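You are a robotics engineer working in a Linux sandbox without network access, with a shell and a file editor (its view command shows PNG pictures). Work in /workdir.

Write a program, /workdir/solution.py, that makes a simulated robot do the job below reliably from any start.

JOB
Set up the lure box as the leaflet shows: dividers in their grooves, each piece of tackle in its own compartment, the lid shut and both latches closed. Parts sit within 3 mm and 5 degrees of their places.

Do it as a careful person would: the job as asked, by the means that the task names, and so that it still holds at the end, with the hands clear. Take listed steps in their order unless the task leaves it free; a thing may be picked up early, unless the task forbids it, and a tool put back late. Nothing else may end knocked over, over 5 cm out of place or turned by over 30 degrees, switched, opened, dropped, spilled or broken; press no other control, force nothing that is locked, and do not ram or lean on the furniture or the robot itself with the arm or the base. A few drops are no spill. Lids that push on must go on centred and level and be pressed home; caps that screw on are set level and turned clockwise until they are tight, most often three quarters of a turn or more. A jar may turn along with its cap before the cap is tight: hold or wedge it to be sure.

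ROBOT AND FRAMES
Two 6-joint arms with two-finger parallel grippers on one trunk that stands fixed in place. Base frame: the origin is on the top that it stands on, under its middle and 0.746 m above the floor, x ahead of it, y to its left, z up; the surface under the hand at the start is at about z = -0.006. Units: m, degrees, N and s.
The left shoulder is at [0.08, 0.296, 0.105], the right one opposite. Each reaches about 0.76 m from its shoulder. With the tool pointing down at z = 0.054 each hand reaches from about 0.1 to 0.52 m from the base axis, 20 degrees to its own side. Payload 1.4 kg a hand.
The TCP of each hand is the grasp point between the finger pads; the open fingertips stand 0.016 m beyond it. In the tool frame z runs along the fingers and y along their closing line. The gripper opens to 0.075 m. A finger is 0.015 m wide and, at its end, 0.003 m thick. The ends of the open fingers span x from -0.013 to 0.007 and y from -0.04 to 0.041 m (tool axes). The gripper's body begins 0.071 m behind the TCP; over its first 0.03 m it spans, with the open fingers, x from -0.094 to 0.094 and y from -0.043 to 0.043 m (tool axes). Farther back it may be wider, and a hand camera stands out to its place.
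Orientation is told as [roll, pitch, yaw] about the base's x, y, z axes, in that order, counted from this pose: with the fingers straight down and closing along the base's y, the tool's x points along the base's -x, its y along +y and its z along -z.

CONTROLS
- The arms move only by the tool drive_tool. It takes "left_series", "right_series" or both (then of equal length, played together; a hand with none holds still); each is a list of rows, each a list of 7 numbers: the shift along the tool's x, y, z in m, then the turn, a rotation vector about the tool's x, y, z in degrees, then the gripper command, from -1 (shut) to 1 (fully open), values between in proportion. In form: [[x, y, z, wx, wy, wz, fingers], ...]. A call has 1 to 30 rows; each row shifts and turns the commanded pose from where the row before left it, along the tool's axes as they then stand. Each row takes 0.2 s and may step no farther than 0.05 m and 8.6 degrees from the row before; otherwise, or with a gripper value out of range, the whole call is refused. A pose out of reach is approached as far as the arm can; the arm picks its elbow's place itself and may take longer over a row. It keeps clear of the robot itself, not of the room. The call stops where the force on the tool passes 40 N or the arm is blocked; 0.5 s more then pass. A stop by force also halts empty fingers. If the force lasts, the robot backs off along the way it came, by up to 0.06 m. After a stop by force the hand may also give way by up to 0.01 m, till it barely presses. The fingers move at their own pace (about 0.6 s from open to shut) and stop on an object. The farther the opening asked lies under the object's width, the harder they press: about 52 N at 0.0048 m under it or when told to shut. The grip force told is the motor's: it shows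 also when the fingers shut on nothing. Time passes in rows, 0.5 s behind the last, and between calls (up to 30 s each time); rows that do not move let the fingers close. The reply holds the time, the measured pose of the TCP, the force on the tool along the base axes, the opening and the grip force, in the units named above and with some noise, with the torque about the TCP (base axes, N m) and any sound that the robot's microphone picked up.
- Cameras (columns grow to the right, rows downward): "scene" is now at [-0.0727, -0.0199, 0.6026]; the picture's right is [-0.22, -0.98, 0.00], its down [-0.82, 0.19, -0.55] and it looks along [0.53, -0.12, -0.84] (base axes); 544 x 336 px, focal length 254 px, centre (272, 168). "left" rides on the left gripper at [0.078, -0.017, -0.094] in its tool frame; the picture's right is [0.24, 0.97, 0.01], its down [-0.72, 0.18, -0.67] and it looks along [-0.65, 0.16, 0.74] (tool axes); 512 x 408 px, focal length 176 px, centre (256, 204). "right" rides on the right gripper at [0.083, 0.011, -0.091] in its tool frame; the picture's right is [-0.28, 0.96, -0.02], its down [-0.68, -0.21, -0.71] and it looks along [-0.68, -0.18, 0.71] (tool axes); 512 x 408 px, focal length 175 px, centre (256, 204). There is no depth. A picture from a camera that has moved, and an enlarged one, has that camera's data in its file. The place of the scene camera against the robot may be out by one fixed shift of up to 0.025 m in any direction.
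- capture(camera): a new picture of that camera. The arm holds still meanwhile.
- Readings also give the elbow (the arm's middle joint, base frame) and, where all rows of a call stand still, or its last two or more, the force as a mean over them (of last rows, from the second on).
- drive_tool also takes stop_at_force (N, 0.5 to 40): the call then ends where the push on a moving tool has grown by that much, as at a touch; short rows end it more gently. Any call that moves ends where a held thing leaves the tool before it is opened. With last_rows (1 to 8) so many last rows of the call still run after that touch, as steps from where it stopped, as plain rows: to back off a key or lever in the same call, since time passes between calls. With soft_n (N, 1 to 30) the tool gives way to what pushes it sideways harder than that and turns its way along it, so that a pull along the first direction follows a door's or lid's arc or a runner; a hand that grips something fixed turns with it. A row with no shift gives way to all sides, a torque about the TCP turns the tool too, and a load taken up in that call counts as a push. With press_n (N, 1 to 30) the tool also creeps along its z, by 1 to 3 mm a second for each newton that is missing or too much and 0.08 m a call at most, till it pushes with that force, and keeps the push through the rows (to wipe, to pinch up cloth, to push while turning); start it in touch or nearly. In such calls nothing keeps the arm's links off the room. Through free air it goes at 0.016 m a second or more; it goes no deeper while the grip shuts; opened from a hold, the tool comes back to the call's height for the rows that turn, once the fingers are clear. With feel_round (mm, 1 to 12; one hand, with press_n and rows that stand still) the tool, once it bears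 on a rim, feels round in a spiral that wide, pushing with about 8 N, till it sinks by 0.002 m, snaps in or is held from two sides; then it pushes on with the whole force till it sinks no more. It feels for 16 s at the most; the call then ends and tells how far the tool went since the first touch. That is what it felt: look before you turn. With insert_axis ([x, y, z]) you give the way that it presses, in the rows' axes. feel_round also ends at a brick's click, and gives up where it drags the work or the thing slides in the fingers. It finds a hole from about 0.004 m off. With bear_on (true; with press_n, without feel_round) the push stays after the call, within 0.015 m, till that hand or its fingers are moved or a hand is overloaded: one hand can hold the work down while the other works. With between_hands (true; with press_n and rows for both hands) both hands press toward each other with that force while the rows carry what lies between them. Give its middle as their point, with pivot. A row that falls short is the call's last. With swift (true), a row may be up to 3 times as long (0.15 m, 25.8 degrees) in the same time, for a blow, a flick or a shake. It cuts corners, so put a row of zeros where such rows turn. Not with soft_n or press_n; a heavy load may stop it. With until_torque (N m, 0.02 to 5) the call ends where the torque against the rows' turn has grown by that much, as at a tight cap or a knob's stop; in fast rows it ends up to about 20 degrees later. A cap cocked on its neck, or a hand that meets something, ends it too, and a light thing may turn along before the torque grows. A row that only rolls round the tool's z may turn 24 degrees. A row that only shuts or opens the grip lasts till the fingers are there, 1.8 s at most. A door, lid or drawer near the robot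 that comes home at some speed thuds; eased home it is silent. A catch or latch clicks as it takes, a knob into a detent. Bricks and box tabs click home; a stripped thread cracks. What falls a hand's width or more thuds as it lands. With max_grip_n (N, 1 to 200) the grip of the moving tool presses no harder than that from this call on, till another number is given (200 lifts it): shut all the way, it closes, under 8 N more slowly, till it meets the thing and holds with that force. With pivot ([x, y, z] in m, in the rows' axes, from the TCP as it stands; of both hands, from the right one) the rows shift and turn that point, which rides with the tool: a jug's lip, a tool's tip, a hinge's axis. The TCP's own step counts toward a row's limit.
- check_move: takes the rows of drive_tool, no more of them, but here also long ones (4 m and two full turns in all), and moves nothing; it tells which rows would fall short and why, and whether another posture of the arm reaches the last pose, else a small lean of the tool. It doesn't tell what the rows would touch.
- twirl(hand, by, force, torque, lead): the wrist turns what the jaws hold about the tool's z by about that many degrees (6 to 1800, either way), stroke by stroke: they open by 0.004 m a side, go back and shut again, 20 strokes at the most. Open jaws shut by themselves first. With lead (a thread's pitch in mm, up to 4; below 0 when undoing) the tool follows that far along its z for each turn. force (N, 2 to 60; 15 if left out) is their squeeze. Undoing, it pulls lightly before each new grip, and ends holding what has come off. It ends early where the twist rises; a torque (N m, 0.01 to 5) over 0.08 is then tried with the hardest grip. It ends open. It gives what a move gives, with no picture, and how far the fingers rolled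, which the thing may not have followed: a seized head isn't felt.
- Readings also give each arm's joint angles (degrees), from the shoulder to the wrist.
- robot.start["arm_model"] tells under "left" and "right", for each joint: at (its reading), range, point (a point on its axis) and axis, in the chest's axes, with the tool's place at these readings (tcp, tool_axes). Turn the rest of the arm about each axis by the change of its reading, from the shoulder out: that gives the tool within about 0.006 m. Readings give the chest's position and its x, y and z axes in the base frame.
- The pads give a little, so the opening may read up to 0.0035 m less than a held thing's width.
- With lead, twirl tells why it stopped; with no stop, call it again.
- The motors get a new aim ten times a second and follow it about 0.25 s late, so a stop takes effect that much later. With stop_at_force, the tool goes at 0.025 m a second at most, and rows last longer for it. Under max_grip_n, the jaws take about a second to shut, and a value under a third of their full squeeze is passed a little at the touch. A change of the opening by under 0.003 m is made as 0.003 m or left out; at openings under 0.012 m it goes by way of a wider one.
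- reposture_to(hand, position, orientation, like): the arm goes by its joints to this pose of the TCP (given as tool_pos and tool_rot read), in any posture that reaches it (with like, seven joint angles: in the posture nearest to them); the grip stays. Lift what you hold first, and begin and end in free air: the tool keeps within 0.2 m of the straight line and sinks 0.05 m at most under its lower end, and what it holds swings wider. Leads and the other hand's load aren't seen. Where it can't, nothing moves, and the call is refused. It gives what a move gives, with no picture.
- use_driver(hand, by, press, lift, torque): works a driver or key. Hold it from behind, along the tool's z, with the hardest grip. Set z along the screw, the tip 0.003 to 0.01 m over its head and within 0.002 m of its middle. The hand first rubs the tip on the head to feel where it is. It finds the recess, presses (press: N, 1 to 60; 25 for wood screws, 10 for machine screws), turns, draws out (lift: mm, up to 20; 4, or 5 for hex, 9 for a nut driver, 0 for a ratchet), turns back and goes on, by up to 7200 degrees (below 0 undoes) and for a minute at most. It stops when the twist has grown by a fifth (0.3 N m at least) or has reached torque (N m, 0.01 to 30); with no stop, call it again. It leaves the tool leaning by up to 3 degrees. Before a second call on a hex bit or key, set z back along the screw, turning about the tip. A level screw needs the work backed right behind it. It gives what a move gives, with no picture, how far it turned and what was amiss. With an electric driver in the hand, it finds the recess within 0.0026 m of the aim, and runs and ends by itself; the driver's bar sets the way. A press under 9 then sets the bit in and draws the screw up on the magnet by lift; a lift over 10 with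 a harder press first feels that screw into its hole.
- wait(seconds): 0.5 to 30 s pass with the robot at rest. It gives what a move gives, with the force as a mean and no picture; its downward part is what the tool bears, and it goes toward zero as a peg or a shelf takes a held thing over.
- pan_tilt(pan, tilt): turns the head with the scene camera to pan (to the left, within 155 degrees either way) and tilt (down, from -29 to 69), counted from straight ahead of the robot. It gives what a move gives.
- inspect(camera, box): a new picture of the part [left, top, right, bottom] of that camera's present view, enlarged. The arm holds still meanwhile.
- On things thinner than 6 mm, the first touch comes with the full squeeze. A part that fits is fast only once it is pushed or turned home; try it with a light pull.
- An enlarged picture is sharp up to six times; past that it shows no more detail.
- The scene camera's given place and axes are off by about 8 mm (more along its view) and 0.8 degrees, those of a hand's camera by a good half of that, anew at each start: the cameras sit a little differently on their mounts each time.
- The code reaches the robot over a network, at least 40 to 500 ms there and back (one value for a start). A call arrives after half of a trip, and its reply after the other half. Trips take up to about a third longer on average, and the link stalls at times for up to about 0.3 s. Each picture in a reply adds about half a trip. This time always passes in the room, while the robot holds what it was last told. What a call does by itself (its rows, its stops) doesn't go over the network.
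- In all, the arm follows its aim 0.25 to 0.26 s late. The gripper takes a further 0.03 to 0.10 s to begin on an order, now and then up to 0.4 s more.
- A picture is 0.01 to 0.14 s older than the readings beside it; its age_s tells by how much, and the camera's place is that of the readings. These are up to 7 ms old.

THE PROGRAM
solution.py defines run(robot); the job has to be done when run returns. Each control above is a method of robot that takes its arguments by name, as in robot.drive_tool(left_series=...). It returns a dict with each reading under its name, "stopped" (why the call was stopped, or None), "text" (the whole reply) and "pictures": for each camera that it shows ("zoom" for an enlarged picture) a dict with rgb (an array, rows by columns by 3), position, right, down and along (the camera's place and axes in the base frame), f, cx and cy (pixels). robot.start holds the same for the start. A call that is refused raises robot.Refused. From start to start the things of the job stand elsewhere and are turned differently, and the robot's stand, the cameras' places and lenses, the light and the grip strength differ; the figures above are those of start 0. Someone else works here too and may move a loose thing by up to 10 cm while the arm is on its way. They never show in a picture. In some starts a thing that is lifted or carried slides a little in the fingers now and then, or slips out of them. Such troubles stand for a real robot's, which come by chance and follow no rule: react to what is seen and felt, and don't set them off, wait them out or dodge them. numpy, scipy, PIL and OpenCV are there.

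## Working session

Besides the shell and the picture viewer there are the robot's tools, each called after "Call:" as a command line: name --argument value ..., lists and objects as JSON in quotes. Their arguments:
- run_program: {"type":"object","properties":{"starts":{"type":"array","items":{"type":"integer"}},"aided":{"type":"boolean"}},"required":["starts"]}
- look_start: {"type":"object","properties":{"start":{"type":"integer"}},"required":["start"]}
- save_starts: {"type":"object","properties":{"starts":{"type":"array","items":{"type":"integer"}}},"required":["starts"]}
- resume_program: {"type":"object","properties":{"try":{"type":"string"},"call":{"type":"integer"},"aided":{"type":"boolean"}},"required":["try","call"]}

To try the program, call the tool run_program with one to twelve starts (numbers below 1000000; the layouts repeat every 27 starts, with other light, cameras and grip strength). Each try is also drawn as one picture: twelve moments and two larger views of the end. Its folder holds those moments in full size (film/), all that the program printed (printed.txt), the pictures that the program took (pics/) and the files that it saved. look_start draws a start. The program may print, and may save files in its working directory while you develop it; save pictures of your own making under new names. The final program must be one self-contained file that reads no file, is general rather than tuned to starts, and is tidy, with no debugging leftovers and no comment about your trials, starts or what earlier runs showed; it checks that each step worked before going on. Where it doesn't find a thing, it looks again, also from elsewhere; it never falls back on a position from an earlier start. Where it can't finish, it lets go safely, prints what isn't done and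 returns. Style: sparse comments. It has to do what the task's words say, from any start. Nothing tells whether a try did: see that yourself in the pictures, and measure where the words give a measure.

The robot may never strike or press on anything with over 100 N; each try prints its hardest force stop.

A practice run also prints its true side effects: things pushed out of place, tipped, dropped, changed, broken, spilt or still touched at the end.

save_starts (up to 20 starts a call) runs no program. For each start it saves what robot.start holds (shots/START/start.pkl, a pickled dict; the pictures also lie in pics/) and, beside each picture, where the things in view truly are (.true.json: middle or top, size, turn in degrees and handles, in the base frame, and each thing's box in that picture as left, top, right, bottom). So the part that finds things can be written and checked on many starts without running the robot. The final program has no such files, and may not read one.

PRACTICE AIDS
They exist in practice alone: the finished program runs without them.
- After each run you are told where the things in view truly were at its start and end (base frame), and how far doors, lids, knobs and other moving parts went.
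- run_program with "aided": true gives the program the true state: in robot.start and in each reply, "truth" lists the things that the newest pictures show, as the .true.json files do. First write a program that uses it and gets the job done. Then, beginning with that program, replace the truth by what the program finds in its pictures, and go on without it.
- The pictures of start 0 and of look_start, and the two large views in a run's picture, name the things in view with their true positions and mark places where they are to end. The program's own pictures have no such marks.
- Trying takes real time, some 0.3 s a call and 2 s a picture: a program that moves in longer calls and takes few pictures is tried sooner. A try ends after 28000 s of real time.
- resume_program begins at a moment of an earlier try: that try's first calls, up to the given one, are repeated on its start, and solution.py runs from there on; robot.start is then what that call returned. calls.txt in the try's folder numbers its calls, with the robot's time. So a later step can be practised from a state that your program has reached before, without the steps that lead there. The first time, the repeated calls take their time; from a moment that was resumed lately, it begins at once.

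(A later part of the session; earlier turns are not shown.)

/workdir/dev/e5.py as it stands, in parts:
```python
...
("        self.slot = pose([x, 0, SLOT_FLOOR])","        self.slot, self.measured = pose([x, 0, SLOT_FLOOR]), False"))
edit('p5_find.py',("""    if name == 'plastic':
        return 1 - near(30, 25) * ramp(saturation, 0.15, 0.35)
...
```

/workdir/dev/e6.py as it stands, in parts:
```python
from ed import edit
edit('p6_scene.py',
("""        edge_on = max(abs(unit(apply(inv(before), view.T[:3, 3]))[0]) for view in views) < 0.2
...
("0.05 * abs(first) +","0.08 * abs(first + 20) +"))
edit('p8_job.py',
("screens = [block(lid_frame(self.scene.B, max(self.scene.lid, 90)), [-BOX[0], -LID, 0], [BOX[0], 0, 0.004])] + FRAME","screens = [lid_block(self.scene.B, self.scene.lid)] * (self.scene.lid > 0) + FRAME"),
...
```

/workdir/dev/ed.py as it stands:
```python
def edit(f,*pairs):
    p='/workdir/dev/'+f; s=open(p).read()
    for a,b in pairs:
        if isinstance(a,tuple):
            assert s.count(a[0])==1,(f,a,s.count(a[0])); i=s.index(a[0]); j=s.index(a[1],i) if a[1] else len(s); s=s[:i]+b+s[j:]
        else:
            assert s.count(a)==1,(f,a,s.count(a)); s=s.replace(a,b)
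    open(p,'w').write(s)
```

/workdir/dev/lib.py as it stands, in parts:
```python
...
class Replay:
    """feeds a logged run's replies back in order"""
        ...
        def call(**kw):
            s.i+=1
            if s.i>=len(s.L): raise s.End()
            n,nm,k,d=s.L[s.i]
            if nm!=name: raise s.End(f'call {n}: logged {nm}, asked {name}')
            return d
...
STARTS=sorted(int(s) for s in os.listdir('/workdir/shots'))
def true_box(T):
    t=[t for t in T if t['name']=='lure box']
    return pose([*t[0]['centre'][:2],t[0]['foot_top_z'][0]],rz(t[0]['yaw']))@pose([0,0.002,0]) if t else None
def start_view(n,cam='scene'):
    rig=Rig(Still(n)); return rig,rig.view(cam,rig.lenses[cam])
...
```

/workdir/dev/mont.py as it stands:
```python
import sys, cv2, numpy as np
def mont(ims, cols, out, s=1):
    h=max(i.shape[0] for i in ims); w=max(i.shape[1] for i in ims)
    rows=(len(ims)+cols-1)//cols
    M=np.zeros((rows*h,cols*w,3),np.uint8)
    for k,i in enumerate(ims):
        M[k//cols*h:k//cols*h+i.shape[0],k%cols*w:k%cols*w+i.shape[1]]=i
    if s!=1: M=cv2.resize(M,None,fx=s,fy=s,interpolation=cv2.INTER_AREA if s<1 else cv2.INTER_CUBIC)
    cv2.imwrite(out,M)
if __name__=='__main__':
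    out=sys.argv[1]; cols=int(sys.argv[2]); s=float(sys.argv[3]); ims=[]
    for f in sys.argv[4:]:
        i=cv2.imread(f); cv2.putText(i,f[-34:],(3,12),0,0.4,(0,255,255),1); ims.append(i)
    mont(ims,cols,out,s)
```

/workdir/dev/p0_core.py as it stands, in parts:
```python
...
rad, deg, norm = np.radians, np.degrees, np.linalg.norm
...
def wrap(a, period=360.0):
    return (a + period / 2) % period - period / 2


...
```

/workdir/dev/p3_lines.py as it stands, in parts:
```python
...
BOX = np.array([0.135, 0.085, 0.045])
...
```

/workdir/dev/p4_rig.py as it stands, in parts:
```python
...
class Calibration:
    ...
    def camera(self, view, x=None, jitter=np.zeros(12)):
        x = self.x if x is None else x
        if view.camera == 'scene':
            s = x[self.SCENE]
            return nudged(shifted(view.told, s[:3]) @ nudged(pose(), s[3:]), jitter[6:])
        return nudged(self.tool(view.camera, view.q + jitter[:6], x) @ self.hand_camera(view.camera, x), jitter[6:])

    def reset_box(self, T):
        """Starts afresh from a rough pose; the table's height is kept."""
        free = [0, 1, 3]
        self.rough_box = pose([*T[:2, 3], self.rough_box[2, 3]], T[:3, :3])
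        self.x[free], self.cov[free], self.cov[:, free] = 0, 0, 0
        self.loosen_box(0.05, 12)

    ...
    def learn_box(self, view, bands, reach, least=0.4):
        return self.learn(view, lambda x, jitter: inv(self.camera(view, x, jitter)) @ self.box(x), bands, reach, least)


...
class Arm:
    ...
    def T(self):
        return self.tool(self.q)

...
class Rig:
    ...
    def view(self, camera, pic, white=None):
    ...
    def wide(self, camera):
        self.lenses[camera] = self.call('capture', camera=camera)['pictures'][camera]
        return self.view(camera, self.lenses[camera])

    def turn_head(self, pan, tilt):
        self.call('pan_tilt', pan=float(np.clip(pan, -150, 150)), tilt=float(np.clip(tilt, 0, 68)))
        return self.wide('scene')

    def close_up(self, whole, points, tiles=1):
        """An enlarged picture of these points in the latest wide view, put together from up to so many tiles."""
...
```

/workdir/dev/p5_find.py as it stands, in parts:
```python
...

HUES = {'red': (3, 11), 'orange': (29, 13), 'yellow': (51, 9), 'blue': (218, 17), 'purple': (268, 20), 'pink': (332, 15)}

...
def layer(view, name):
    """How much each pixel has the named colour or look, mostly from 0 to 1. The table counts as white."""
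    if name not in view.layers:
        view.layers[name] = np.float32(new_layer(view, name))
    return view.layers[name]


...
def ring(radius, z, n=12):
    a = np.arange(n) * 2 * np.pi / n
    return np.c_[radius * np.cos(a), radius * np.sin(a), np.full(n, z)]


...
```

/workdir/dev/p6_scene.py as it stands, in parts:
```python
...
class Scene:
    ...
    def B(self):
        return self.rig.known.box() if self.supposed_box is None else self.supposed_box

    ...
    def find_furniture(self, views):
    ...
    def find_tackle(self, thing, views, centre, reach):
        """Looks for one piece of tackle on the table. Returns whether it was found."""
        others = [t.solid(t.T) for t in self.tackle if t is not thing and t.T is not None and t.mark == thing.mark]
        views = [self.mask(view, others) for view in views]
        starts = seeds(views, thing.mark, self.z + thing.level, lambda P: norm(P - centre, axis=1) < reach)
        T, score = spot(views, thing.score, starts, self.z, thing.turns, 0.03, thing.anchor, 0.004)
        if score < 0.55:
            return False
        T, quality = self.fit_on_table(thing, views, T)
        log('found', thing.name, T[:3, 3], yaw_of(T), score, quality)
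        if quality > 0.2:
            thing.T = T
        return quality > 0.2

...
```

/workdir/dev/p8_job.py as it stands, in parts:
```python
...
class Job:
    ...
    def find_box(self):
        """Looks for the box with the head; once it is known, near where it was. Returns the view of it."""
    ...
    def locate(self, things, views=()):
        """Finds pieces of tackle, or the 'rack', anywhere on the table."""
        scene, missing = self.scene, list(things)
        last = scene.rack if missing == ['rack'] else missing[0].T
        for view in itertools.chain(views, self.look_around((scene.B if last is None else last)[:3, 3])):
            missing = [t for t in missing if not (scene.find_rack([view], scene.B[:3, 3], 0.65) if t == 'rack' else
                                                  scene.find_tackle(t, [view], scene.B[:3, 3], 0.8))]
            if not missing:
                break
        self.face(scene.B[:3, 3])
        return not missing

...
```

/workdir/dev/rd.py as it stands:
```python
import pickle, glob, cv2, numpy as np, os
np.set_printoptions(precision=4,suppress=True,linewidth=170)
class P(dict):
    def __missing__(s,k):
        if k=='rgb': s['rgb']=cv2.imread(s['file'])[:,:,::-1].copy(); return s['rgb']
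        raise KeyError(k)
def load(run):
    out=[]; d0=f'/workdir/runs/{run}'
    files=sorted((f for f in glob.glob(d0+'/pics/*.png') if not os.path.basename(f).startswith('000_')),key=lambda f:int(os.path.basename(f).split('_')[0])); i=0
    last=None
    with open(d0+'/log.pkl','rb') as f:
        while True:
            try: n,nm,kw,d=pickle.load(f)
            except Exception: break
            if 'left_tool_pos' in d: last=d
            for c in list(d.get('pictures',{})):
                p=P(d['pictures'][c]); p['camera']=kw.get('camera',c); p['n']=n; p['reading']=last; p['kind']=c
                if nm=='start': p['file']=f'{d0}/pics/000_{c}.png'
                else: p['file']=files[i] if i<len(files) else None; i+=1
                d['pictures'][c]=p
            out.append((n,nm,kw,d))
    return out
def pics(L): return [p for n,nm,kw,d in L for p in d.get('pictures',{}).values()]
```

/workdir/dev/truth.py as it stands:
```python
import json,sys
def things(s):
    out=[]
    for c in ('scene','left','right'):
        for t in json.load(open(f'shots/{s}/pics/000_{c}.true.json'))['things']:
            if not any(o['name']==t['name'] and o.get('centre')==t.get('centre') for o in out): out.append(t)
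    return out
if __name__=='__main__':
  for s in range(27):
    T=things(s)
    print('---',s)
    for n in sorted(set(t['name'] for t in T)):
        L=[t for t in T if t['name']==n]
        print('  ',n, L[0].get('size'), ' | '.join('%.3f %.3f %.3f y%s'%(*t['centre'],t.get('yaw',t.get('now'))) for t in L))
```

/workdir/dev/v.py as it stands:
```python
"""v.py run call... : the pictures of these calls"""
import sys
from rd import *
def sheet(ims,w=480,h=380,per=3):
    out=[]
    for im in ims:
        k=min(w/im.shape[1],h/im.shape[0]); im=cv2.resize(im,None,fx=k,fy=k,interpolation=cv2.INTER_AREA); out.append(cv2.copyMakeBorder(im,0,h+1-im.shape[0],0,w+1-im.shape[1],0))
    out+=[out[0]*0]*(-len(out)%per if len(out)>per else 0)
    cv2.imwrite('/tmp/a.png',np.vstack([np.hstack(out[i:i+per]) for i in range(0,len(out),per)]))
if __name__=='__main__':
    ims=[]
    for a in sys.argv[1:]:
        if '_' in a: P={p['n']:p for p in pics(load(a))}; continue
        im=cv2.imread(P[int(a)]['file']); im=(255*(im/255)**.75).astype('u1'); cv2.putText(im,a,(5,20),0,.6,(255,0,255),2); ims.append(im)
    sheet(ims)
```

Call:
run_program --starts '[219,221,224,238,241,217]' --aided true

```text
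start 219: the program ran to its end; ended at 295 s after 149 calls; force stops 0; side effects: none; picture: runs/033_start219/film.png
truly, at the start (base frame, m): lure box middle [0.283, -0.231, 0.019], turned -51.0 degrees; divider middle [0.448, -0.416, 0.022], turned -81.0 degrees; divider middle [0.453, -0.449, 0.022], turned -81.0 degrees; divider middle [0.458, -0.483, 0.022], turned -81.0 degrees; divider middle [0.464, -0.516, 0.022], turned -81.0 degrees; divider middle [0.469, -0.55, 0.022], turned -81.0 degrees; divider middle [0.474, -0.584, 0.022], turned -81.0 degrees; round bobber middle [0.392, -0.639, 0.013], turned -142.0 degrees; split shot tub middle [0.552, -0.3, 0.01], turned -69.0 degrees; round bobber middle [0.341, -0.504, 0.013], turned 103.0 degrees; swivel tub middle [0.536, -0.37, 0.01], turned -95.0 degrees; leader spool middle [0.205, -0.414, 0.005], turned -63.0 degrees; small crankbait middle [0.207, 0.116, 0.005], turned 14.0 degrees; small crankbait middle [-0.014, -0.222, 0.005], turned 146.0 degrees; small crankbait middle [0.097, -0.08, 0.005], turned -163.0 degrees; right lure box latch middle [0.25, -0.354, 0.024], turned to 70.0 degrees (shut 0.0, open 70.0)
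truly, at the end (base frame, m): lure box middle [0.302, -0.201, 0.019], turned -67.0 degrees; divider middle [0.448, -0.416, 0.022], turned -81.0 degrees; divider middle [0.453, -0.449, 0.022], turned -81.0 degrees; split shot tub middle [0.552, -0.3, 0.01], turned -69.0 degrees; round bobber middle [0.341, -0.504, 0.013], turned 103.0 degrees; leader spool middle [0.205, -0.414, 0.005], turned -63.0 degrees
truly, parts that move: right lure box latch turns from 0 (shut) to 70 (open) degrees: 70 at the start, -0 to 70 on the way, -0 at the end; lure box lid turns from 0 (shut) to 130 (open) degrees: 130 at the start, 99.8 to 130 on the way, 99.8 at the end; left lure box latch turns from 0 (shut) to 70 (open) degrees: 70 at the start, -0 to 70 on the way, -0 at the end
END 280 80 318

start 221: the program ran to its end; ended at 315 s after 139 calls; force stops 0; side effects: none; picture: runs/033_start221/film.png
truly, at the start (base frame, m): lure box middle [0.278, 0.109, 0.014], turned 99.0 degrees; divider middle [0.441, -0.135, 0.017], turned -4.0 degrees; divider middle [0.475, -0.137, 0.017], turned -4.0 degrees; divider middle [0.509, -0.14, 0.017], turned -4.0 degrees; divider middle [0.542, -0.142, 0.017], turned -4.0 degrees; divider middle [0.576, -0.145, 0.017], turned -4.0 degrees; divider middle [0.61, -0.148, 0.017], turned -4.0 degrees; round bobber middle [0.717, -0.149, 0.008], turned -128.0 degrees; split shot tub middle [0.428, -0.041, 0.005], turned 84.0 degrees; round bobber middle [0.219, -0.198, 0.008], turned 117.0 degrees; swivel tub middle [0.117, -0.18, 0.005], turned -101.0 degrees; leader spool middle [0.37, -0.236, 0.0], turned 12.0 degrees; small crankbait middle [0.006, 0.134, 0.0], turned -82.0 degrees; small crankbait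 middle [0.293, -0.129, 0.0], turned -16.0 degrees; small crankbait middle [0.105, -0.105, 0.0], turned 99.0 degrees; right lure box latch middle [0.368, 0.199, 0.02], turned to 70.0 degrees (shut 0.0, open 70.0)
truly, at the end (base frame, m): lure box middle [0.276, 0.108, 0.014], turned 98.0 degrees; split shot tub middle [0.428, -0.041, 0.005], turned 84.0 degrees; small crankbait middle [0.006, 0.134, 0.0], turned -82.0 degrees; right lure box latch middle [0.349, 0.195, 0.031], turned to -0.0 degrees (shut 0.0, open 70.0); lure box lid middle [0.274, 0.108, 0.038], turned to -0.0 degrees (shut 0.0, open 130.0); left lure box latch middle [0.371, 0.046, 0.031], turned to -0.0 degrees (shut 0.0, open 70.0)
truly, parts that move: right lure box latch turns from 0 (shut) to 70 (open) degrees: 70 at the start, -0 to 70 on the way, -0 at the end; lure box lid turns from 0 (shut) to 130 (open) degrees: 130 at the start, -0 to 130 on the way, -0 at the end; left lure box latch turns from 0 (shut) to 70 (open) degrees: 70 at the start, -0 to 70 on the way, -0 at the end
END 224 20 318

start 224: the program ran to its end; ended at 195 s after 104 calls; force stops 0; side effects: none; picture: runs/033_start224/film.png
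truly, at the start (base frame, m): lure box middle [0.335, -0.082, 0.016], turned 50.0 degrees; divider middle [0.426, -0.294, 0.019], turned -37.0 degrees; divider middle [0.453, -0.315, 0.019], turned -37.0 degrees; divider middle [0.481, -0.335, 0.019], turned -37.0 degrees; divider middle [0.508, -0.355, 0.019], turned -37.0 degrees; divider middle [0.535, -0.376, 0.019], turned -37.0 degrees; divider middle [0.562, -0.396, 0.019], turned -37.0 degrees; round bobber middle [0.291, -0.284, 0.01], turned 21.0 degrees; split shot tub middle [0.498, -0.17, 0.007], turned -163.0 degrees; round bobber middle [0.417, -0.436, 0.01], turned 143.0 degrees; swivel tub middle [0.149, 0.003, 0.007], turned 104.0 degrees; leader spool middle [0.646, -0.326, 0.002], turned -34.0 degrees; small crankbait middle [0.215, 0.026, 0.002], turned -38.0 degrees; small crankbait middle [0.223, 0.18, 0.002], turned -156.0 degrees; small crankbait middle [0.167, -0.294, 0.002], turned 41.0 degrees; left lure box latch middle [0.364, -0.206, 0.021], turned to 70.0 degrees (shut 0.0, open 70.0)
truly, at the end (base frame, m): lure box middle [0.333, -0.081, 0.016], turned 49.0 degrees; divider middle [0.426, -0.294, 0.019], turned -37.0 degrees; divider middle [0.453, -0.315, 0.019], turned -37.0 degrees; divider middle [0.481, -0.335, 0.019], turned -37.0 degrees; round bobber middle [0.291, -0.284, 0.01], turned 21.0 degrees; split shot tub middle [0.498, -0.17, 0.007], turned -163.0 degrees; leader spool middle [0.646, -0.326, 0.002], turned -34.0 degrees; small crankbait middle [0.215, 0.026, 0.002], turned -38.0 degrees; small crankbait middle [0.167, -0.294, 0.002], turned 41.0 degrees
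truly, parts that move: left lure box latch turns from 0 (shut) to 70 (open) degrees: 70 at the start, -0 to 70 on the way, -0 at the end; lure box lid turns from 0 (shut) to 130 (open) degrees: 130 at the start, -0 to 130 on the way, -0 at the end; right lure box latch turns from 0 (shut) to 70 (open) degrees: 70 at the start, -0 to 70 on the way, -0 at the end
END 156 16 258

start 238: the program ran to its end; ended at 247 s after 151 calls; force stops 0; side effects: none; picture: runs/033_start238/film.png
truly, at the start (base frame, m): lure box middle [0.263, -0.281, 0.013], turned -178.0 degrees; divider middle [0.151, -0.514, 0.016], turned -95.0 degrees; divider middle [0.148, -0.548, 0.016], turned -95.0 degrees; divider middle [0.146, -0.582, 0.016], turned -95.0 degrees; divider middle [0.143, -0.616, 0.016], turned -95.0 degrees; divider middle [0.14, -0.65, 0.016], turned -95.0 degrees; divider middle [0.137, -0.684, 0.016], turned -95.0 degrees; round bobber middle [0.419, -0.395, 0.008], turned 93.0 degrees; split shot tub middle [0.459, -0.322, 0.005], turned -150.0 degrees; round bobber middle [0.359, -0.674, 0.008], turned -2.0 degrees; swivel tub middle [0.4, -0.456, 0.005], turned -127.0 degrees; leader spool middle [0.415, 0.024, 0.0], turned -170.0 degrees; small crankbait middle [0.308, -0.007, 0.0], turned -41.0 degrees; small crankbait middle [0.436, -0.133, 0.0], turned 79.0 degrees; small crankbait middle [0.225, -0.094, 0.0], turned -36.0 degrees; lead weight middle [0.369, 0.275, 0.002], turned -41.0 degrees
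truly, at the end (base frame, m): lure box middle [0.265, -0.286, 0.013], turned -178.0 degrees; round bobber middle [0.419, -0.395, 0.008], turned 93.0 degrees; split shot tub middle [0.459, -0.322, 0.005], turned -150.0 degrees; swivel tub middle [0.4, -0.456, 0.005], turned -127.0 degrees; leader spool middle [0.415, 0.024, 0.0], turned -170.0 degrees; small crankbait middle [0.436, -0.133, 0.0], turned 79.0 degrees; small crankbait middle [0.225, -0.094, 0.0], turned -36.0 degrees; pine post middle [-0.325, -0.712, 0.008], turned -178.0 degrees; brass rattle middle [0.323, 0.32, 0.002], turned -66.0 degrees; lead weight middle [0.369, 0.275, 0.002], turned -41.0 degrees; lead weight middle [0.331, 0.333, 0.002], turned -89.0 degrees; lead weight middle [0.333, 0.233, 0.002], turned -89.0 degrees; brass rattle middle [0.278, 0.257, 0.002], turned -94.0 degrees; slotted block middle [0.355, 0.172, 0.0], turned -72.0 degrees; diving lip middle [0.31, 0.148, 0.009], turned -89.0 degrees; lure lower shell middle [0.262, 0.521, 0.015], turned -89.0 degrees
truly, parts that move: lure box lid turns from 0 (shut) to 130 (open) degrees: 130 at the start, 95.2 to 130 on the way, 95.2 at the end; left lure box latch turns from 0 (shut) to 70 (open) degrees: 70 at the start, -0 to 70 on the way, -0 at the end; right lure box latch turns from 0 (shut) to 70 (open) degrees: 70 at the start, -0 to 70 on the way, -0 at the end
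END 192 22 384

start 241: the program ran to its end; ended at 511 s after 275 calls; force stops 0; side effects: none; picture: runs/033_start241/film.png
truly, at the start (base frame, m): lure box middle [0.231, -0.065, 0.02], turned -59.0 degrees; divider middle [0.294, -0.243, 0.023], turned -55.0 degrees; divider middle [0.314, -0.271, 0.023], turned -55.0 degrees; divider middle [0.333, -0.299, 0.023], turned -55.0 degrees; divider middle [0.352, -0.327, 0.023], turned -55.0 degrees; divider middle [0.372, -0.355, 0.023], turned -55.0 degrees; divider middle [0.391, -0.383, 0.023], turned -55.0 degrees; round bobber middle [0.417, -0.213, 0.014], turned 137.0 degrees; split shot tub middle [0.141, -0.229, 0.011], turned 97.0 degrees; round bobber middle [0.325, -0.522, 0.014], turned -18.0 degrees; swivel tub middle [0.076, -0.152, 0.011], turned -110.0 degrees; leader spool middle [0.509, -0.406, 0.006], turned 12.0 degrees; small crankbait middle [0.292, 0.168, 0.006], turned 89.0 degrees; small crankbait middle [0.225, 0.277, 0.006], turned 66.0 degrees; small crankbait middle [0.144, 0.144, 0.006], turned 16.0 degrees; divider block middle [0.342, -0.312, 0.006], turned -55.0 degrees
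truly, at the end (base frame, m): lure box middle [0.231, -0.064, 0.02], turned -59.0 degrees; divider middle [0.294, -0.243, 0.023], turned -55.0 degrees; divider middle [0.314, -0.271, 0.023], turned -55.0 degrees; divider middle [0.333, -0.299, 0.023], turned -55.0 degrees; divider middle [0.352, -0.327, 0.023], turned -55.0 degrees; divider middle [0.372, -0.355, 0.023], turned -55.0 degrees; divider middle [0.391, -0.383, 0.023], turned -55.0 degrees; round bobber middle [0.417, -0.213, 0.014], turned 137.0 degrees; split shot tub middle [0.141, -0.229, 0.011], turned 97.0 degrees; swivel tub middle [0.076, -0.152, 0.011], turned -110.0 degrees; leader spool middle [0.509, -0.406, 0.006], turned 12.0 degrees; small crankbait middle [0.292, 0.168, 0.006], turned 89.0 degrees; small crankbait middle [0.144, 0.144, 0.006], turned 16.0 degrees; pine post middle [-0.07, -0.77, 0.014], turned -158.0 degrees; pine post middle [-0.183, -0.807, 0.014], turned -133.0 degrees
truly, parts that move: lure box lid turns from 0 (shut) to 130 (open) degrees: 130 at the start, 10 to 130 on the way, 10 at the end; right lure box latch turns from 0 (shut) to 70 (open) degrees: 70 at the start, 70 to 70 on the way, 70 at the end; left lure box latch turns from 0 (shut) to 70 (open) degrees: 70 at the start, 7.7 to 70 on the way, 7.7 at the end
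Could not close the left latch: it did not come right in 12 tries.
Not done: close the left latch; close the right latch.
END 335 42 318

start 217: the program ran to its end; ended at 248 s after 155 calls; force stops 0; side effects: none; picture: runs/033_start217/film.png
truly, at the start (base frame, m): lure box middle [0.31, -0.555, 0.013], turned -171.0 degrees; divider middle [0.153, -0.711, 0.016], turned -74.0 degrees; divider middle [0.163, -0.744, 0.016], turned -74.0 degrees; divider middle [0.173, -0.776, 0.016], turned -74.0 degrees; divider middle [0.182, -0.809, 0.016], turned -74.0 degrees; divider middle [0.192, -0.842, 0.016], turned -74.0 degrees; divider middle [0.201, -0.874, 0.016], turned -74.0 degrees; split shot tub middle [0.316, -0.265, 0.004], turned -166.0 degrees; round bobber middle [0.352, -0.796, 0.007], turned -85.0 degrees; swivel tub middle [0.279, -1.003, 0.004], turned -94.0 degrees; leader spool middle [0.494, -0.92, -0.001], turned 117.0 degrees; small crankbait middle [0.484, -0.382, -0.001], turned 179.0 degrees; small crankbait middle [0.519, -0.442, -0.001], turned -169.0 degrees; small crankbait middle [0.576, -0.309, -0.001], turned -82.0 degrees; left lure box latch middle [0.369, -0.443, 0.019], turned to 70.0 degrees (shut 0.0, open 70.0); diving lip middle [0.305, -0.119, 0.016], turned -84.0 degrees
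truly, at the end (base frame, m): lure box middle [0.311, -0.558, 0.013], turned -171.0 degrees; divider middle [0.153, -0.711, 0.016], turned -74.0 degrees; divider middle [0.163, -0.744, 0.016], turned -74.0 degrees; divider middle [0.173, -0.776, 0.016], turned -74.0 degrees; divider middle [0.182, -0.809, 0.016], turned -74.0 degrees; small crankbait middle [0.519, -0.442, -0.001], turned -169.0 degrees; leaflet middle [0.637, 0.285, 0.134], turned -84.0 degrees
truly, parts that move: left lure box latch turns from 0 (shut) to 70 (open) degrees: 70 at the start, -0 to 70 on the way, -0 at the end; right lure box latch turns from 0 (shut) to 70 (open) degrees: 70 at the start, -0 to 70 on the way, -0 at the end; lure box lid turns from 0 (shut) to 130 (open) degrees: 130 at the start, -0 to 130 on the way, -0 at the end
END 195 23 375
```

```bash
cd /workdir/dev && python3 st.py 033; for s in 219 238 241; do echo "=== $s"; awk '/== shut/{p=1} p' ../runs/033_start$s/out.txt | grep -v " cal \| go " | cut -c1-110 | head -32; done; for s in 219 238 241; do tail -1 ../runs/033_start$s/out.txt; done
```

```text
217 149 | sl@97 H:thud | ll@118 H:click+
219 143 | bb@57 SLIDE:box 8 | sl@73 H:thud | ll@104 H:click+
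221 133 | sl@54 H:thud | ll@77 H:click+
224 98 | sl@50 H:thud | ll@68 H:click+
238 145 | sl@94 H:thud | ll@113 H:click+
241 269 | sl@99 H:thud | ll@267 FAILED:
=== 219
68 137 == shut the lid
68 137 stroke lid_stroke 8.818 right (-0.118, 10, 35, 0, 20)
70 148 box right 0.401 0.400 [ 1.1  0.7 -0.1  0.   0.  -0.2]
73 166 HEARD thud
74 166 lid 0.407 0.712
74 166 box right 0.710 0.712 [-0.3  0.5  0.1  0.   0.   0.1]
74 166 == close the left latch
74 166 stroke latch_stroke 9.861 right (-0.075, 15, -150, -10)
79 176 box right 0.586 0.586 [-0.1 -0.9  0.1  0.   0.   0.2]
90 192 box right 0.601 0.600 [ 0.6  2.   0.   0.   0.  -0.2]
91 192 latch -0.075 12 0.537
91 192 stroke pinch_stroke 19.525 right (-0.075, 21, 180, 0)
93 195 box right 0.517 0.514 [0.6 0.1 0.  0.  0.  0.1]
97 204 press 18 [-0.2  8.   1.6 -2.  -0.   0.5] [-3.8, 2.5, 18.0]
98 205 pinch 0.037 2.500 [-1.6, -0.1, 17.7]
99 206 pinch 0.033 3.400 [-1.6, 0.8, 18.7]
101 208 pinch 0.030 3.100 [-0.3, 3.2, 18.8]
103 210 pinch 0.028 15.100 [-1.2, 2.0, 18.9]
104 216 HEARD click
105 217 pinch 0.025 20.200 [0.0, 0.1, 18.8]
109 225 box right 0.507 0.505 [-0.2  1.   0.   0.   0.  -0.8]
110 225 latch -0.075 3 0.562
110 225 == close the right latch
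110 225 stroke latch_stroke 11.310 right (0.075, 5, 0, 0)
113 234 box right 0.580 0.560 [ 0.5  0.4  0.   0.   0.  -0.3]
120 249 box right 0.720 0.719 [-0.3  0.4 -0.   0.   0.   0.3]
121 249 latch 0.075 12 0.480
121 249 stroke pinch_stroke 19.525 right (0.075, 21, 0, 0)
123 251 box right 0.674 0.676 [-0.6 -0.2 -0.   0.   0.   0.2]
128 262 press 18 [ 2.6 -8.1  1.2  1.6  0.3  0.7] [-0.3, -2.1, 19.4]
130 264 pinch 0.038 3.500 [-0.7, -0.6, 19.7]
131 265 pinch 0.034 4.500 [0.2, 0.3, 19.2]
=== 238
89 113 == shut the lid
89 113 stroke lid_stroke 10.970 right (-0.082, -5, 20, 180, 30)
91 123 box right 0.569 0.568 [ 0.1  0.2 -0.   0.   0.   0.3]
94 140 HEARD thud
95 140 lid 0.377 0.489
95 140 box right 0.491 0.490 [ 2.9 -0.8  0.1  0.   0.  -0.9]
95 140 == close the left latch
95 140 stroke latch_stroke 13.943 right (-0.075, 25, -180, 10)
97 143 box right 0.629 0.626 [-2.3 -0.3 -0.1  0.   0.   0.2]
102 158 box right 0.681 0.685 [-2.6  3.1  0.   0.   0.  -0. ]
103 158 latch -0.075 14 0.526
103 158 stroke pinch_stroke 18.535 right (-0.075, 21, 180, 0)
105 160 box right 0.640 0.638 [ 0.9 -0.4  0.   0.   0.   0. ]
108 169 press 18 [-1.3  5.5  2.1 -0.7 -0.2  0.3] [-4.2, -1.4, 19.3]
109 170 pinch 0.038 3.600 [-1.2, -1.2, 19.8]
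110 171 pinch 0.033 4.100 [0.4, -0.1, 20.8]
112 173 pinch 0.031 10.100 [-0.1, -0.2, 20.3]
113 174 HEARD click
114 176 pinch 0.028 16.800 [0.0, -0.6, 19.9]
117 183 box right 0.598 0.597 [ 0.3  0.4 -0.   0.   0.  -0. ]
118 183 latch -0.075 2 0.561
118 183 == close the right latch
118 183 stroke latch_stroke 14.974 right (0.075, 25, -180, 0)
120 187 box right 0.559 0.554 [-0.2  0.1 -0.1  0.   0.  -0.2]
126 203 box right 0.532 0.575 [-0.9 -0.9 -0.   0.   0.   0.4]
127 203 latch 0.075 11 0.505
127 203 stroke pinch_stroke 18.522 right (0.075, 21, 180, 0)
129 205 box right 0.525 0.527 [-0.8  1.7 -0.1  0.   0.  -0.4]
133 214 press 18 [-1.1  3.2  1.6 -0.6 -0.   0.6] [1.9, 0.6, 17.2]
134 216 pinch 0.038 3.800 [-0.8, -0.3, 18.9]
135 217 pinch 0.034 5.300 [1.8, 0.0, 20.2]
137 219 pinch 0.031 12.100 [0.6, 0.1, 21.1]
=== 241
60 116 == shut the lid
60 116 stroke lid_stroke 4.423 left (0.046, -5, 20, 0, -30)
93 184 box left 0.575 0.576 [-0.1  0.4 -0.   0.   0.  -0.1]
99 204 HEARD thud
100 204 lid 0.329 0.494
100 204 box left 0.499 0.499 [ 6.4  2.1 -0.   0.   0.  -0. ]
100 204 == close the left latch
100 204 stroke latch_stroke 8.668 right (-0.075, 25, -120, 20)
106 224 box right 0.594 0.717 [-7.2 -1.1  0.1  0.   0.  -0.1]
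113 239 box right 0.718 0.717 [-0.6  0.7  0.   0.   0.  -0. ]
114 239 latch -0.075 10 -0.252
114 239 stroke latch_stroke 8.190 right (-0.075, 25, -120, 30)
117 245 box right 0.706 0.700 [ 0.  -0.1  0.   0.   0.  -0. ]
126 262 box right 0.708 0.707 [ 0.5  0.2  0.   0.   0.  -0. ]
127 262 latch -0.075 9 -0.256
127 262 stroke latch_stroke 8.060 right (-0.075, 25, -120, 30)
130 268 box right 0.717 0.715 [ 0.1  0.   0.   0.   0.  -0. ]
141 286 box right 0.712 0.710 [ 0.2 -0.1  0.   0.   0.   0. ]
142 286 latch -0.075 7 -0.267
142 286 stroke latch_stroke 7.934 right (-0.075, 25, -120, 30)
145 291 box right 0.684 0.682 [ 0.3 -0.   0.   0.   0.  -0. ]
152 306 box right 0.709 0.710 [-0.2 -0.4 -0.   0.   0.   0.1]
153 306 latch -0.075 7 -0.260
153 306 stroke latch_stroke 7.779 right (-0.075, 25, -120, 30)
156 312 box right 0.681 0.681 [ 0.3  0.3  0.   0.   0.  -0.1]
167 330 box right 0.711 0.711 [ 0.6 -0.1  0.   0.   0.  -0.1]
168 330 latch -0.075 7 -0.248
168 330 stroke latch_stroke 7.714 right (-0.075, 25, -120, 30)
171 336 box right 0.688 0.686 [ 0.  -0.3  0.   0.   0.  -0. ]
178 351 box right 0.714 0.713 [ 0.4  0.3  0.   0.   0.  -0. ]
179 351 latch -0.075 7 -0.255
179 351 stroke latch_stroke 7.659 right (-0.075, 25, -120, 30)
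143 290 go right [-125.    0.   65.   75.    0.    0.] 2 None
145 242 go right [-125.    0.   65.   75.    0.    0.] 2 None
269 505 go right [-125.    0.   65.   75.    0.    0.] 2 None
```

```bash
cd /workdir/dev && python3 v.py 033_start219 146 110 033_start238 148 033_start241 272 113 114; python3 - <<'E'
from lib import *
for run,ns in (('033_start241',(114,)),('033_start219',(110,)),('031_start121',(122,)),('033_start238',(118,))):
    R=Replay(run); rig=Rig(R)
    for n,nm,kw,d in R.L[1:max(ns)+1]:
        rig.call(nm,**kw)
        if n+1 in ns: w=rig.view(kw['camera'],list(d['pictures'].values())[0])
        if n in ns:
            v=rig.view(kw['camera'],d['pictures']['zoom'],w.white); h=layer(v,'hsv'); m=(h[...,1]>.5)&((h[...,0]<60)|(h[...,0]>340)); print(run,w.white,np.percentile(h[m],[5,25,50,75,95],axis=0).T.round(2).tolist())
E
```

```text
033_start241 [165. 167. 155.] [[7.73, 9.02, 13.3, 15.65, 19.23], [0.51, 0.53, 0.61, 0.71, 0.81], [0.19, 0.48, 0.76, 0.91, 0.96]]
033_start219 [145. 142. 136.] [[23.58, 24.7, 27.39, 29.33, 30.99], [0.68, 0.76, 0.88, 0.94, 0.95], [0.4, 0.47, 0.56, 0.68, 0.72]]
031_start121 [127. 128. 108.] [[23.56, 26.03, 27.6, 28.01, 28.47], [0.71, 0.9, 0.96, 0.97, 0.98], [0.82, 1.27, 1.64, 1.68, 1.71]]
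033_start238 [190. 199. 171.] [[23.05, 24.25, 25.14, 25.74, 26.23], [0.76, 0.91, 0.97, 0.98, 0.98], [0.64, 0.82, 1.02, 1.21, 1.25]]
```

View /tmp/a.png

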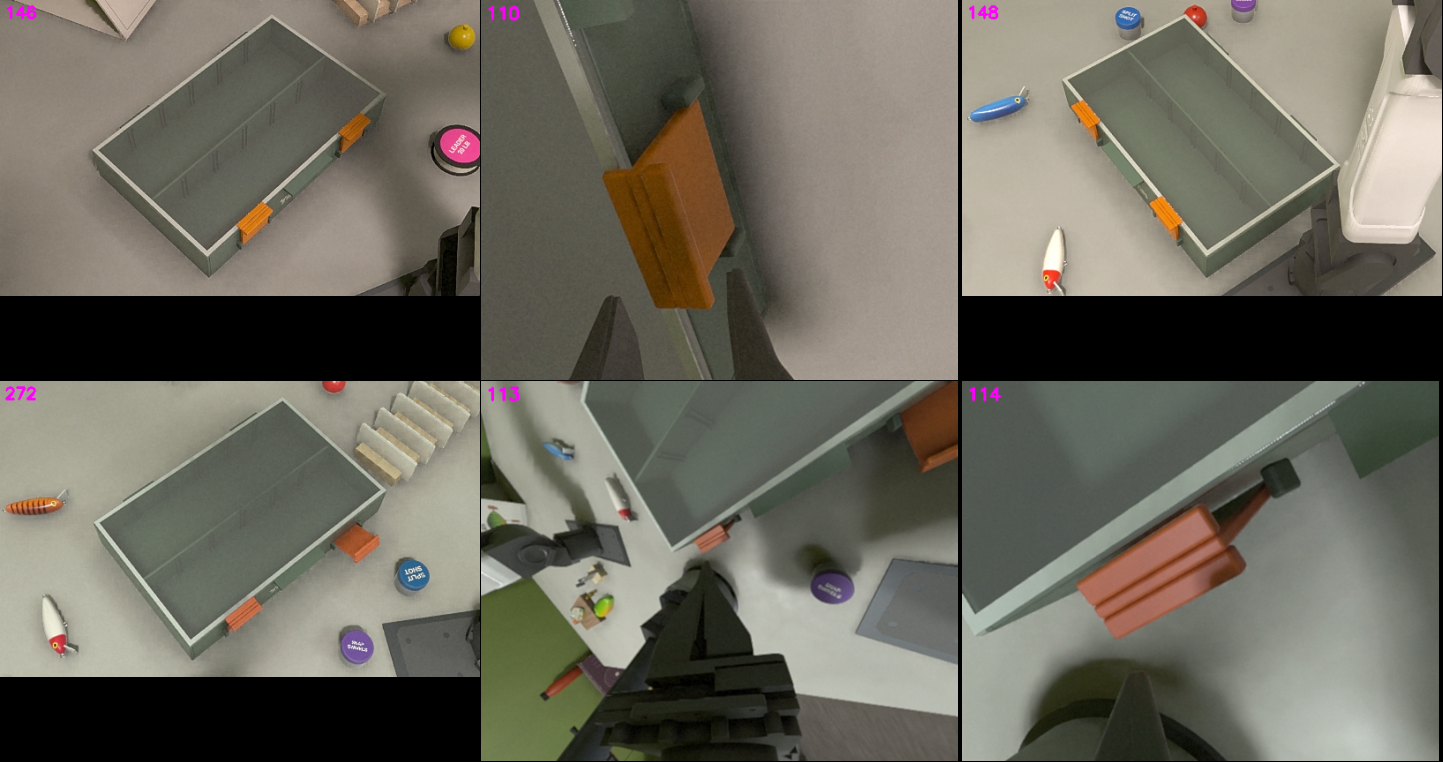

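```bash
cd /workdir/dev && cat > c1.py <<'E'
from lib import *
import json,collections
D=collections.defaultdict(list)
for n in STARTS:
    rig,v=start_view(n); f=glob.glob(f'/workdir/shots/{n}/pics/*scene.true.json')[0]; T=json.load(open(f)); T=T if isinstance(T,list) else list(T.values())[0]
    h=layer(v,'hsv')
    for t in T:
        nm=t['name']
        if not nm.split()[-1] in('latch','bobber','tub','spool','crankbait') and nm not in('lure box','divider block'): continue
        l,tp,r,b=[int(round(x)) for x in t['box']]; p=h[tp:b+1,l:r+1].reshape(-1,3)
        if len(p)<30: continue
        c=p[:,1]*np.minimum(p[:,2],.8)
        p=p[(p[:,2]<.55)&(p[:,1]<.5)] if nm=='lure box' else p[c>=np.percentile(c,85)]
        if not len(p): continue
        hue=deg(np.angle(np.exp(1j*rad(p[:,0])).mean())); hue=(hue+np.median(wrap(p[:,0]-hue))+60)%360-60
        key=nm.split()[-1] if 'latch' in nm else nm
        if 'bobber' in nm: key+=' red' if hue<25 else ' yellow'
        if 'crank' in nm: key+=' white' if hue<14 else ' orange' if hue<100 else ' blue'
        D[key].append((hue,np.median(p[:,1]),np.median(p[:,2])))
for k in sorted(D):
    a=np.array(D[k]); print(k.ljust(24),len(a),np.percentile(a[:,0],[0,3,10,50,90,97,100]).round(),np.percentile(a[:,1],[0,5,50,100]).round(2),np.percentile(a[:,2],[0,50,100]).round(2))
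E
python3 c1.py
```

```text
Traceback (most recent call last):
  File "/workdir/dev/c1.py", line 7, in <module>
    for t in T:
             ^
TypeError: 'float' object is not iterable
```

```bash
cd /workdir/dev && sed -i 's/else list(T.values())\[0\]/else [x for x in T.values() if isinstance(x,list)][0]/' c1.py && python3 c1.py
```

```text
Traceback (most recent call last):
  File "/workdir/dev/c1.py", line 10, in <module>
    l,tp,r,b=[int(round(x)) for x in t['box']]; p=h[tp:b+1,l:r+1].reshape(-1,3)
                                     ~^^^^^^^
KeyError: 'box'
```

```bash
cd /workdir/dev && head -c 500 ../shots/108/pics/*scene.true.json | tr -d ' \n'; sed -i "s/t\['box'\]/[x for k,x in t.items() if 'box' in k or 'pic' in k][0]/" c1.py && python3 c1.py
```

```text
{"time_s":0.0,"things":[{"name":"lurebox","centre":[0.358,-0.045,0.013],"size":[0.27,0.177,0.045],"yaw":4.0,"tilt":0,"foot_top_z":[-0.009,0.036],"box":[238,111,312,201]},{"name":"divider","centre":[0.463,-0.333,0.016],"size":[0.003,0.079,0.039],"yaw":-30.0,"tilt":3,"foot_top_z":[-0.003,0.036],"box":[345,110,372,126]},{"name":"divider","centre":[0.492,-0.35,0.016],"size":[0.003,0.079,0.039],"yaw":-30.0,"tilt":3,"foot_top_z":[-0.003,0Traceback (most recent call last):
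  File "/workdir/dev/c1.py", line 10, in <module>
    l,tp,r,b=[int(round(x)) for x in [x for k,x in t.items() if 'box' in k or 'pic' in k][0]]; p=h[tp:b+1,l:r+1].reshape(-1,3)
                                     ~~~~~~~~~~~~~~~~~~~~~~~~~~~~~~~~~~~~~~~~~~~~~~~~~~~~^^^
IndexError: list index out of range
```

```bash
cd /workdir/dev && sed -i "s/        nm=t\['name'\]/        nm=t['name']\n        if 'box' not in t: continue/" c1.py && python3 c1.py
```

```text
divider block            16 [27. 28. 29. 36. 45. 46. 47.] [0.14 0.18 0.28 0.37] [0.44 0.74 0.98]
latch                    32 [16. 17. 19. 23. 28. 30. 31.] [0.61 0.67 0.82 0.97] [0.28 0.8  1.4 ]
leader spool             69 [-43. -39. -35. -28. -17. -10.  -6.] [0.24 0.36 0.62 0.75] [0.28 1.01 1.64]
lure box                 73 [134. 136. 139. 151. 166. 171. 175.] [0.14 0.15 0.18 0.25] [0.35 0.45 0.5 ]
round bobber red         59 [-10.  -8.  -5.   4.   9.  11.  14.] [0.3  0.43 0.78 0.92] [0.5  0.89 1.29]
round bobber yellow      67 [42. 43. 46. 50. 55. 57. 58.] [0.47 0.49 0.79 0.93] [0.59 1.09 1.68]
small crankbait blue     73 [211. 211. 212. 216. 221. 222. 223.] [0.36 0.43 0.59 0.74] [0.69 1.01 1.69]
small crankbait orange   88 [14. 15. 18. 25. 32. 32. 35.] [0.15 0.25 0.71 0.88] [0.41 1.02 1.64]
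small crankbait white    58 [-16.  -9.  -7.   4.  13.  13.  14.] [0.12 0.16 0.32 0.6 ] [0.47 0.97 1.39]
split shot tub           69 [212. 213. 215. 219. 224. 226. 227.] [0.42 0.49 0.6  0.78] [0.34 0.83 1.27]
swivel tub               67 [260. 261. 263. 267. 275. 277. 288.] [0.28 0.37 0.51 0.65] [0.25 0.78 1.25]
```

```bash
cd /workdir/dev && python3 - <<'E'
from ed import edit
edit('p5_find.py',
("HUES = {'red': (3, 11), 'orange': (29, 13), 'yellow': (51, 9), 'blue': (218, 17), 'purple': (268, 20), 'pink': (332, 15)}",
"HUES = {'red': (2, 16), 'orange': (24, 19), 'yellow': (50, 12), 'blue': (217, 19), 'purple': (269, 23), 'pink': (332, 22)}"))
edit('p6_scene.py',("if t is not thing and t.T is not None and t.mark == thing.mark]","if t is not thing and t.T is not None]"))
edit('p8_job.py',("""        scene, missing = self.scene, list(things)
""","""        scene, missing = self.scene, sorted(things, key=lambda t: getattr(t, 'mark', None) not in ('pink', 'orange'))
"""),
("""        \"\"\"Finds pieces of tackle, or the 'rack', anywhere on the table.\"\"\"""","""        \"\"\"Finds pieces of tackle, or the 'rack', anywhere on the table; first those that might pass for others.\"\"\""""))
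E
cat > f1.py <<'E'
"""the survey's finder, present code on the logged overviews"""
from snap import *
def one(run):
    L=load(run); R=Replay(run); job=Job(R); rig=job.rig; sc=job.scene
    k=next(i for i in range(len(R.L)-5) if all(e[1]=='inspect' and e[2]['camera']=='scene' for e in R.L[i:i+5]))
    while R.i<k-2: rig.call(R.L[R.i+1][1])
    view=rig.wide('scene'); T=sc.find_box([view],[.25,0,0],.9)
    if T is None: return run+' NO BOX'
    job.known.reset_box(T); v=rig.view('scene',rig.call('inspect')['pictures']['zoom'],view.white); q=job.known.learn_box(v,box_bands,.02,.3)
    try: ov=rig.close_up(view,ring(0.5,0)+sc.B[:3,3],9)
    except Replay.End: return run+' tiles'
    ov.T=job.known.camera(ov); view.T=job.known.camera(view); truth=sum((e[3].get('truth') or [] for e in R.L[k-1:R.i+1]),[])
    if not truth: return run+' no truth'
    views=[view]
    try: views+=[rig.turn_head(0,0),rig.turn_head(0,0)]
    except Replay.End: pass
    out=[run,'%.2f'%q,'' if sc.find_furniture(views) else 'NOLEAF']; Bt=true_box(truth)
    for t in sorted(sc.tackle,key=lambda t:t.mark not in('pink','orange')):
        nm=''.join(w[0] for w in t.name.split())
        if sc.find_tackle(t,[ov],sc.B[:3,3],.8):
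            e=min(norm((t.T[:2,3]-sc.B[:2,3])-(x['centre'][:2]-Bt[:2,3])) for x in truth+[dict(name=t.name,centre=[9,9])] if x['name'].endswith(t.name.split()[-1]))
            out.append('%s:%d%s'%(nm,e*1e3,'!!!'*(e>.02)))
        else: out.append(nm+':--')
    return ' '.join(out)
if __name__=='__main__':
    from multiprocessing import Pool
    runs={d.split('start')[-1]:d.split('/')[-1] for a in sys.argv[1:] for d in sorted(glob.glob('/workdir/runs/%s*'%a))}
    with Pool(2,maxtasksperchild=1) as P:
        for o in P.imap(one,runs.values()): print(o,flush=True)
E
OMP_NUM_THREADS=1 python3 f1.py 02[3-9] 03 2>&1 | tail -30
```

```text
multiprocessing.pool.RemoteTraceback: 
"""
Traceback (most recent call last):
  File "/workdir/dev/f1.py", line 22, in one
    out.append('%s:%d%s'%(nm,e*1e3,'!!!'*(e>.02)))
                                   ~~~~~^^~~~~~~
TypeError: can't multiply sequence by non-int of type 'numpy.bool'
"""

The above exception was the direct cause of the following exception:

Traceback (most recent call last):
  File "/workdir/dev/f1.py", line 29, in <module>
    for o in P.imap(one,runs.values()): print(o,flush=True)
             ~~~~~~^^^^^^^^^^^^^^^^^^^
TypeError: can't multiply sequence by non-int of type 'numpy.bool'
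```

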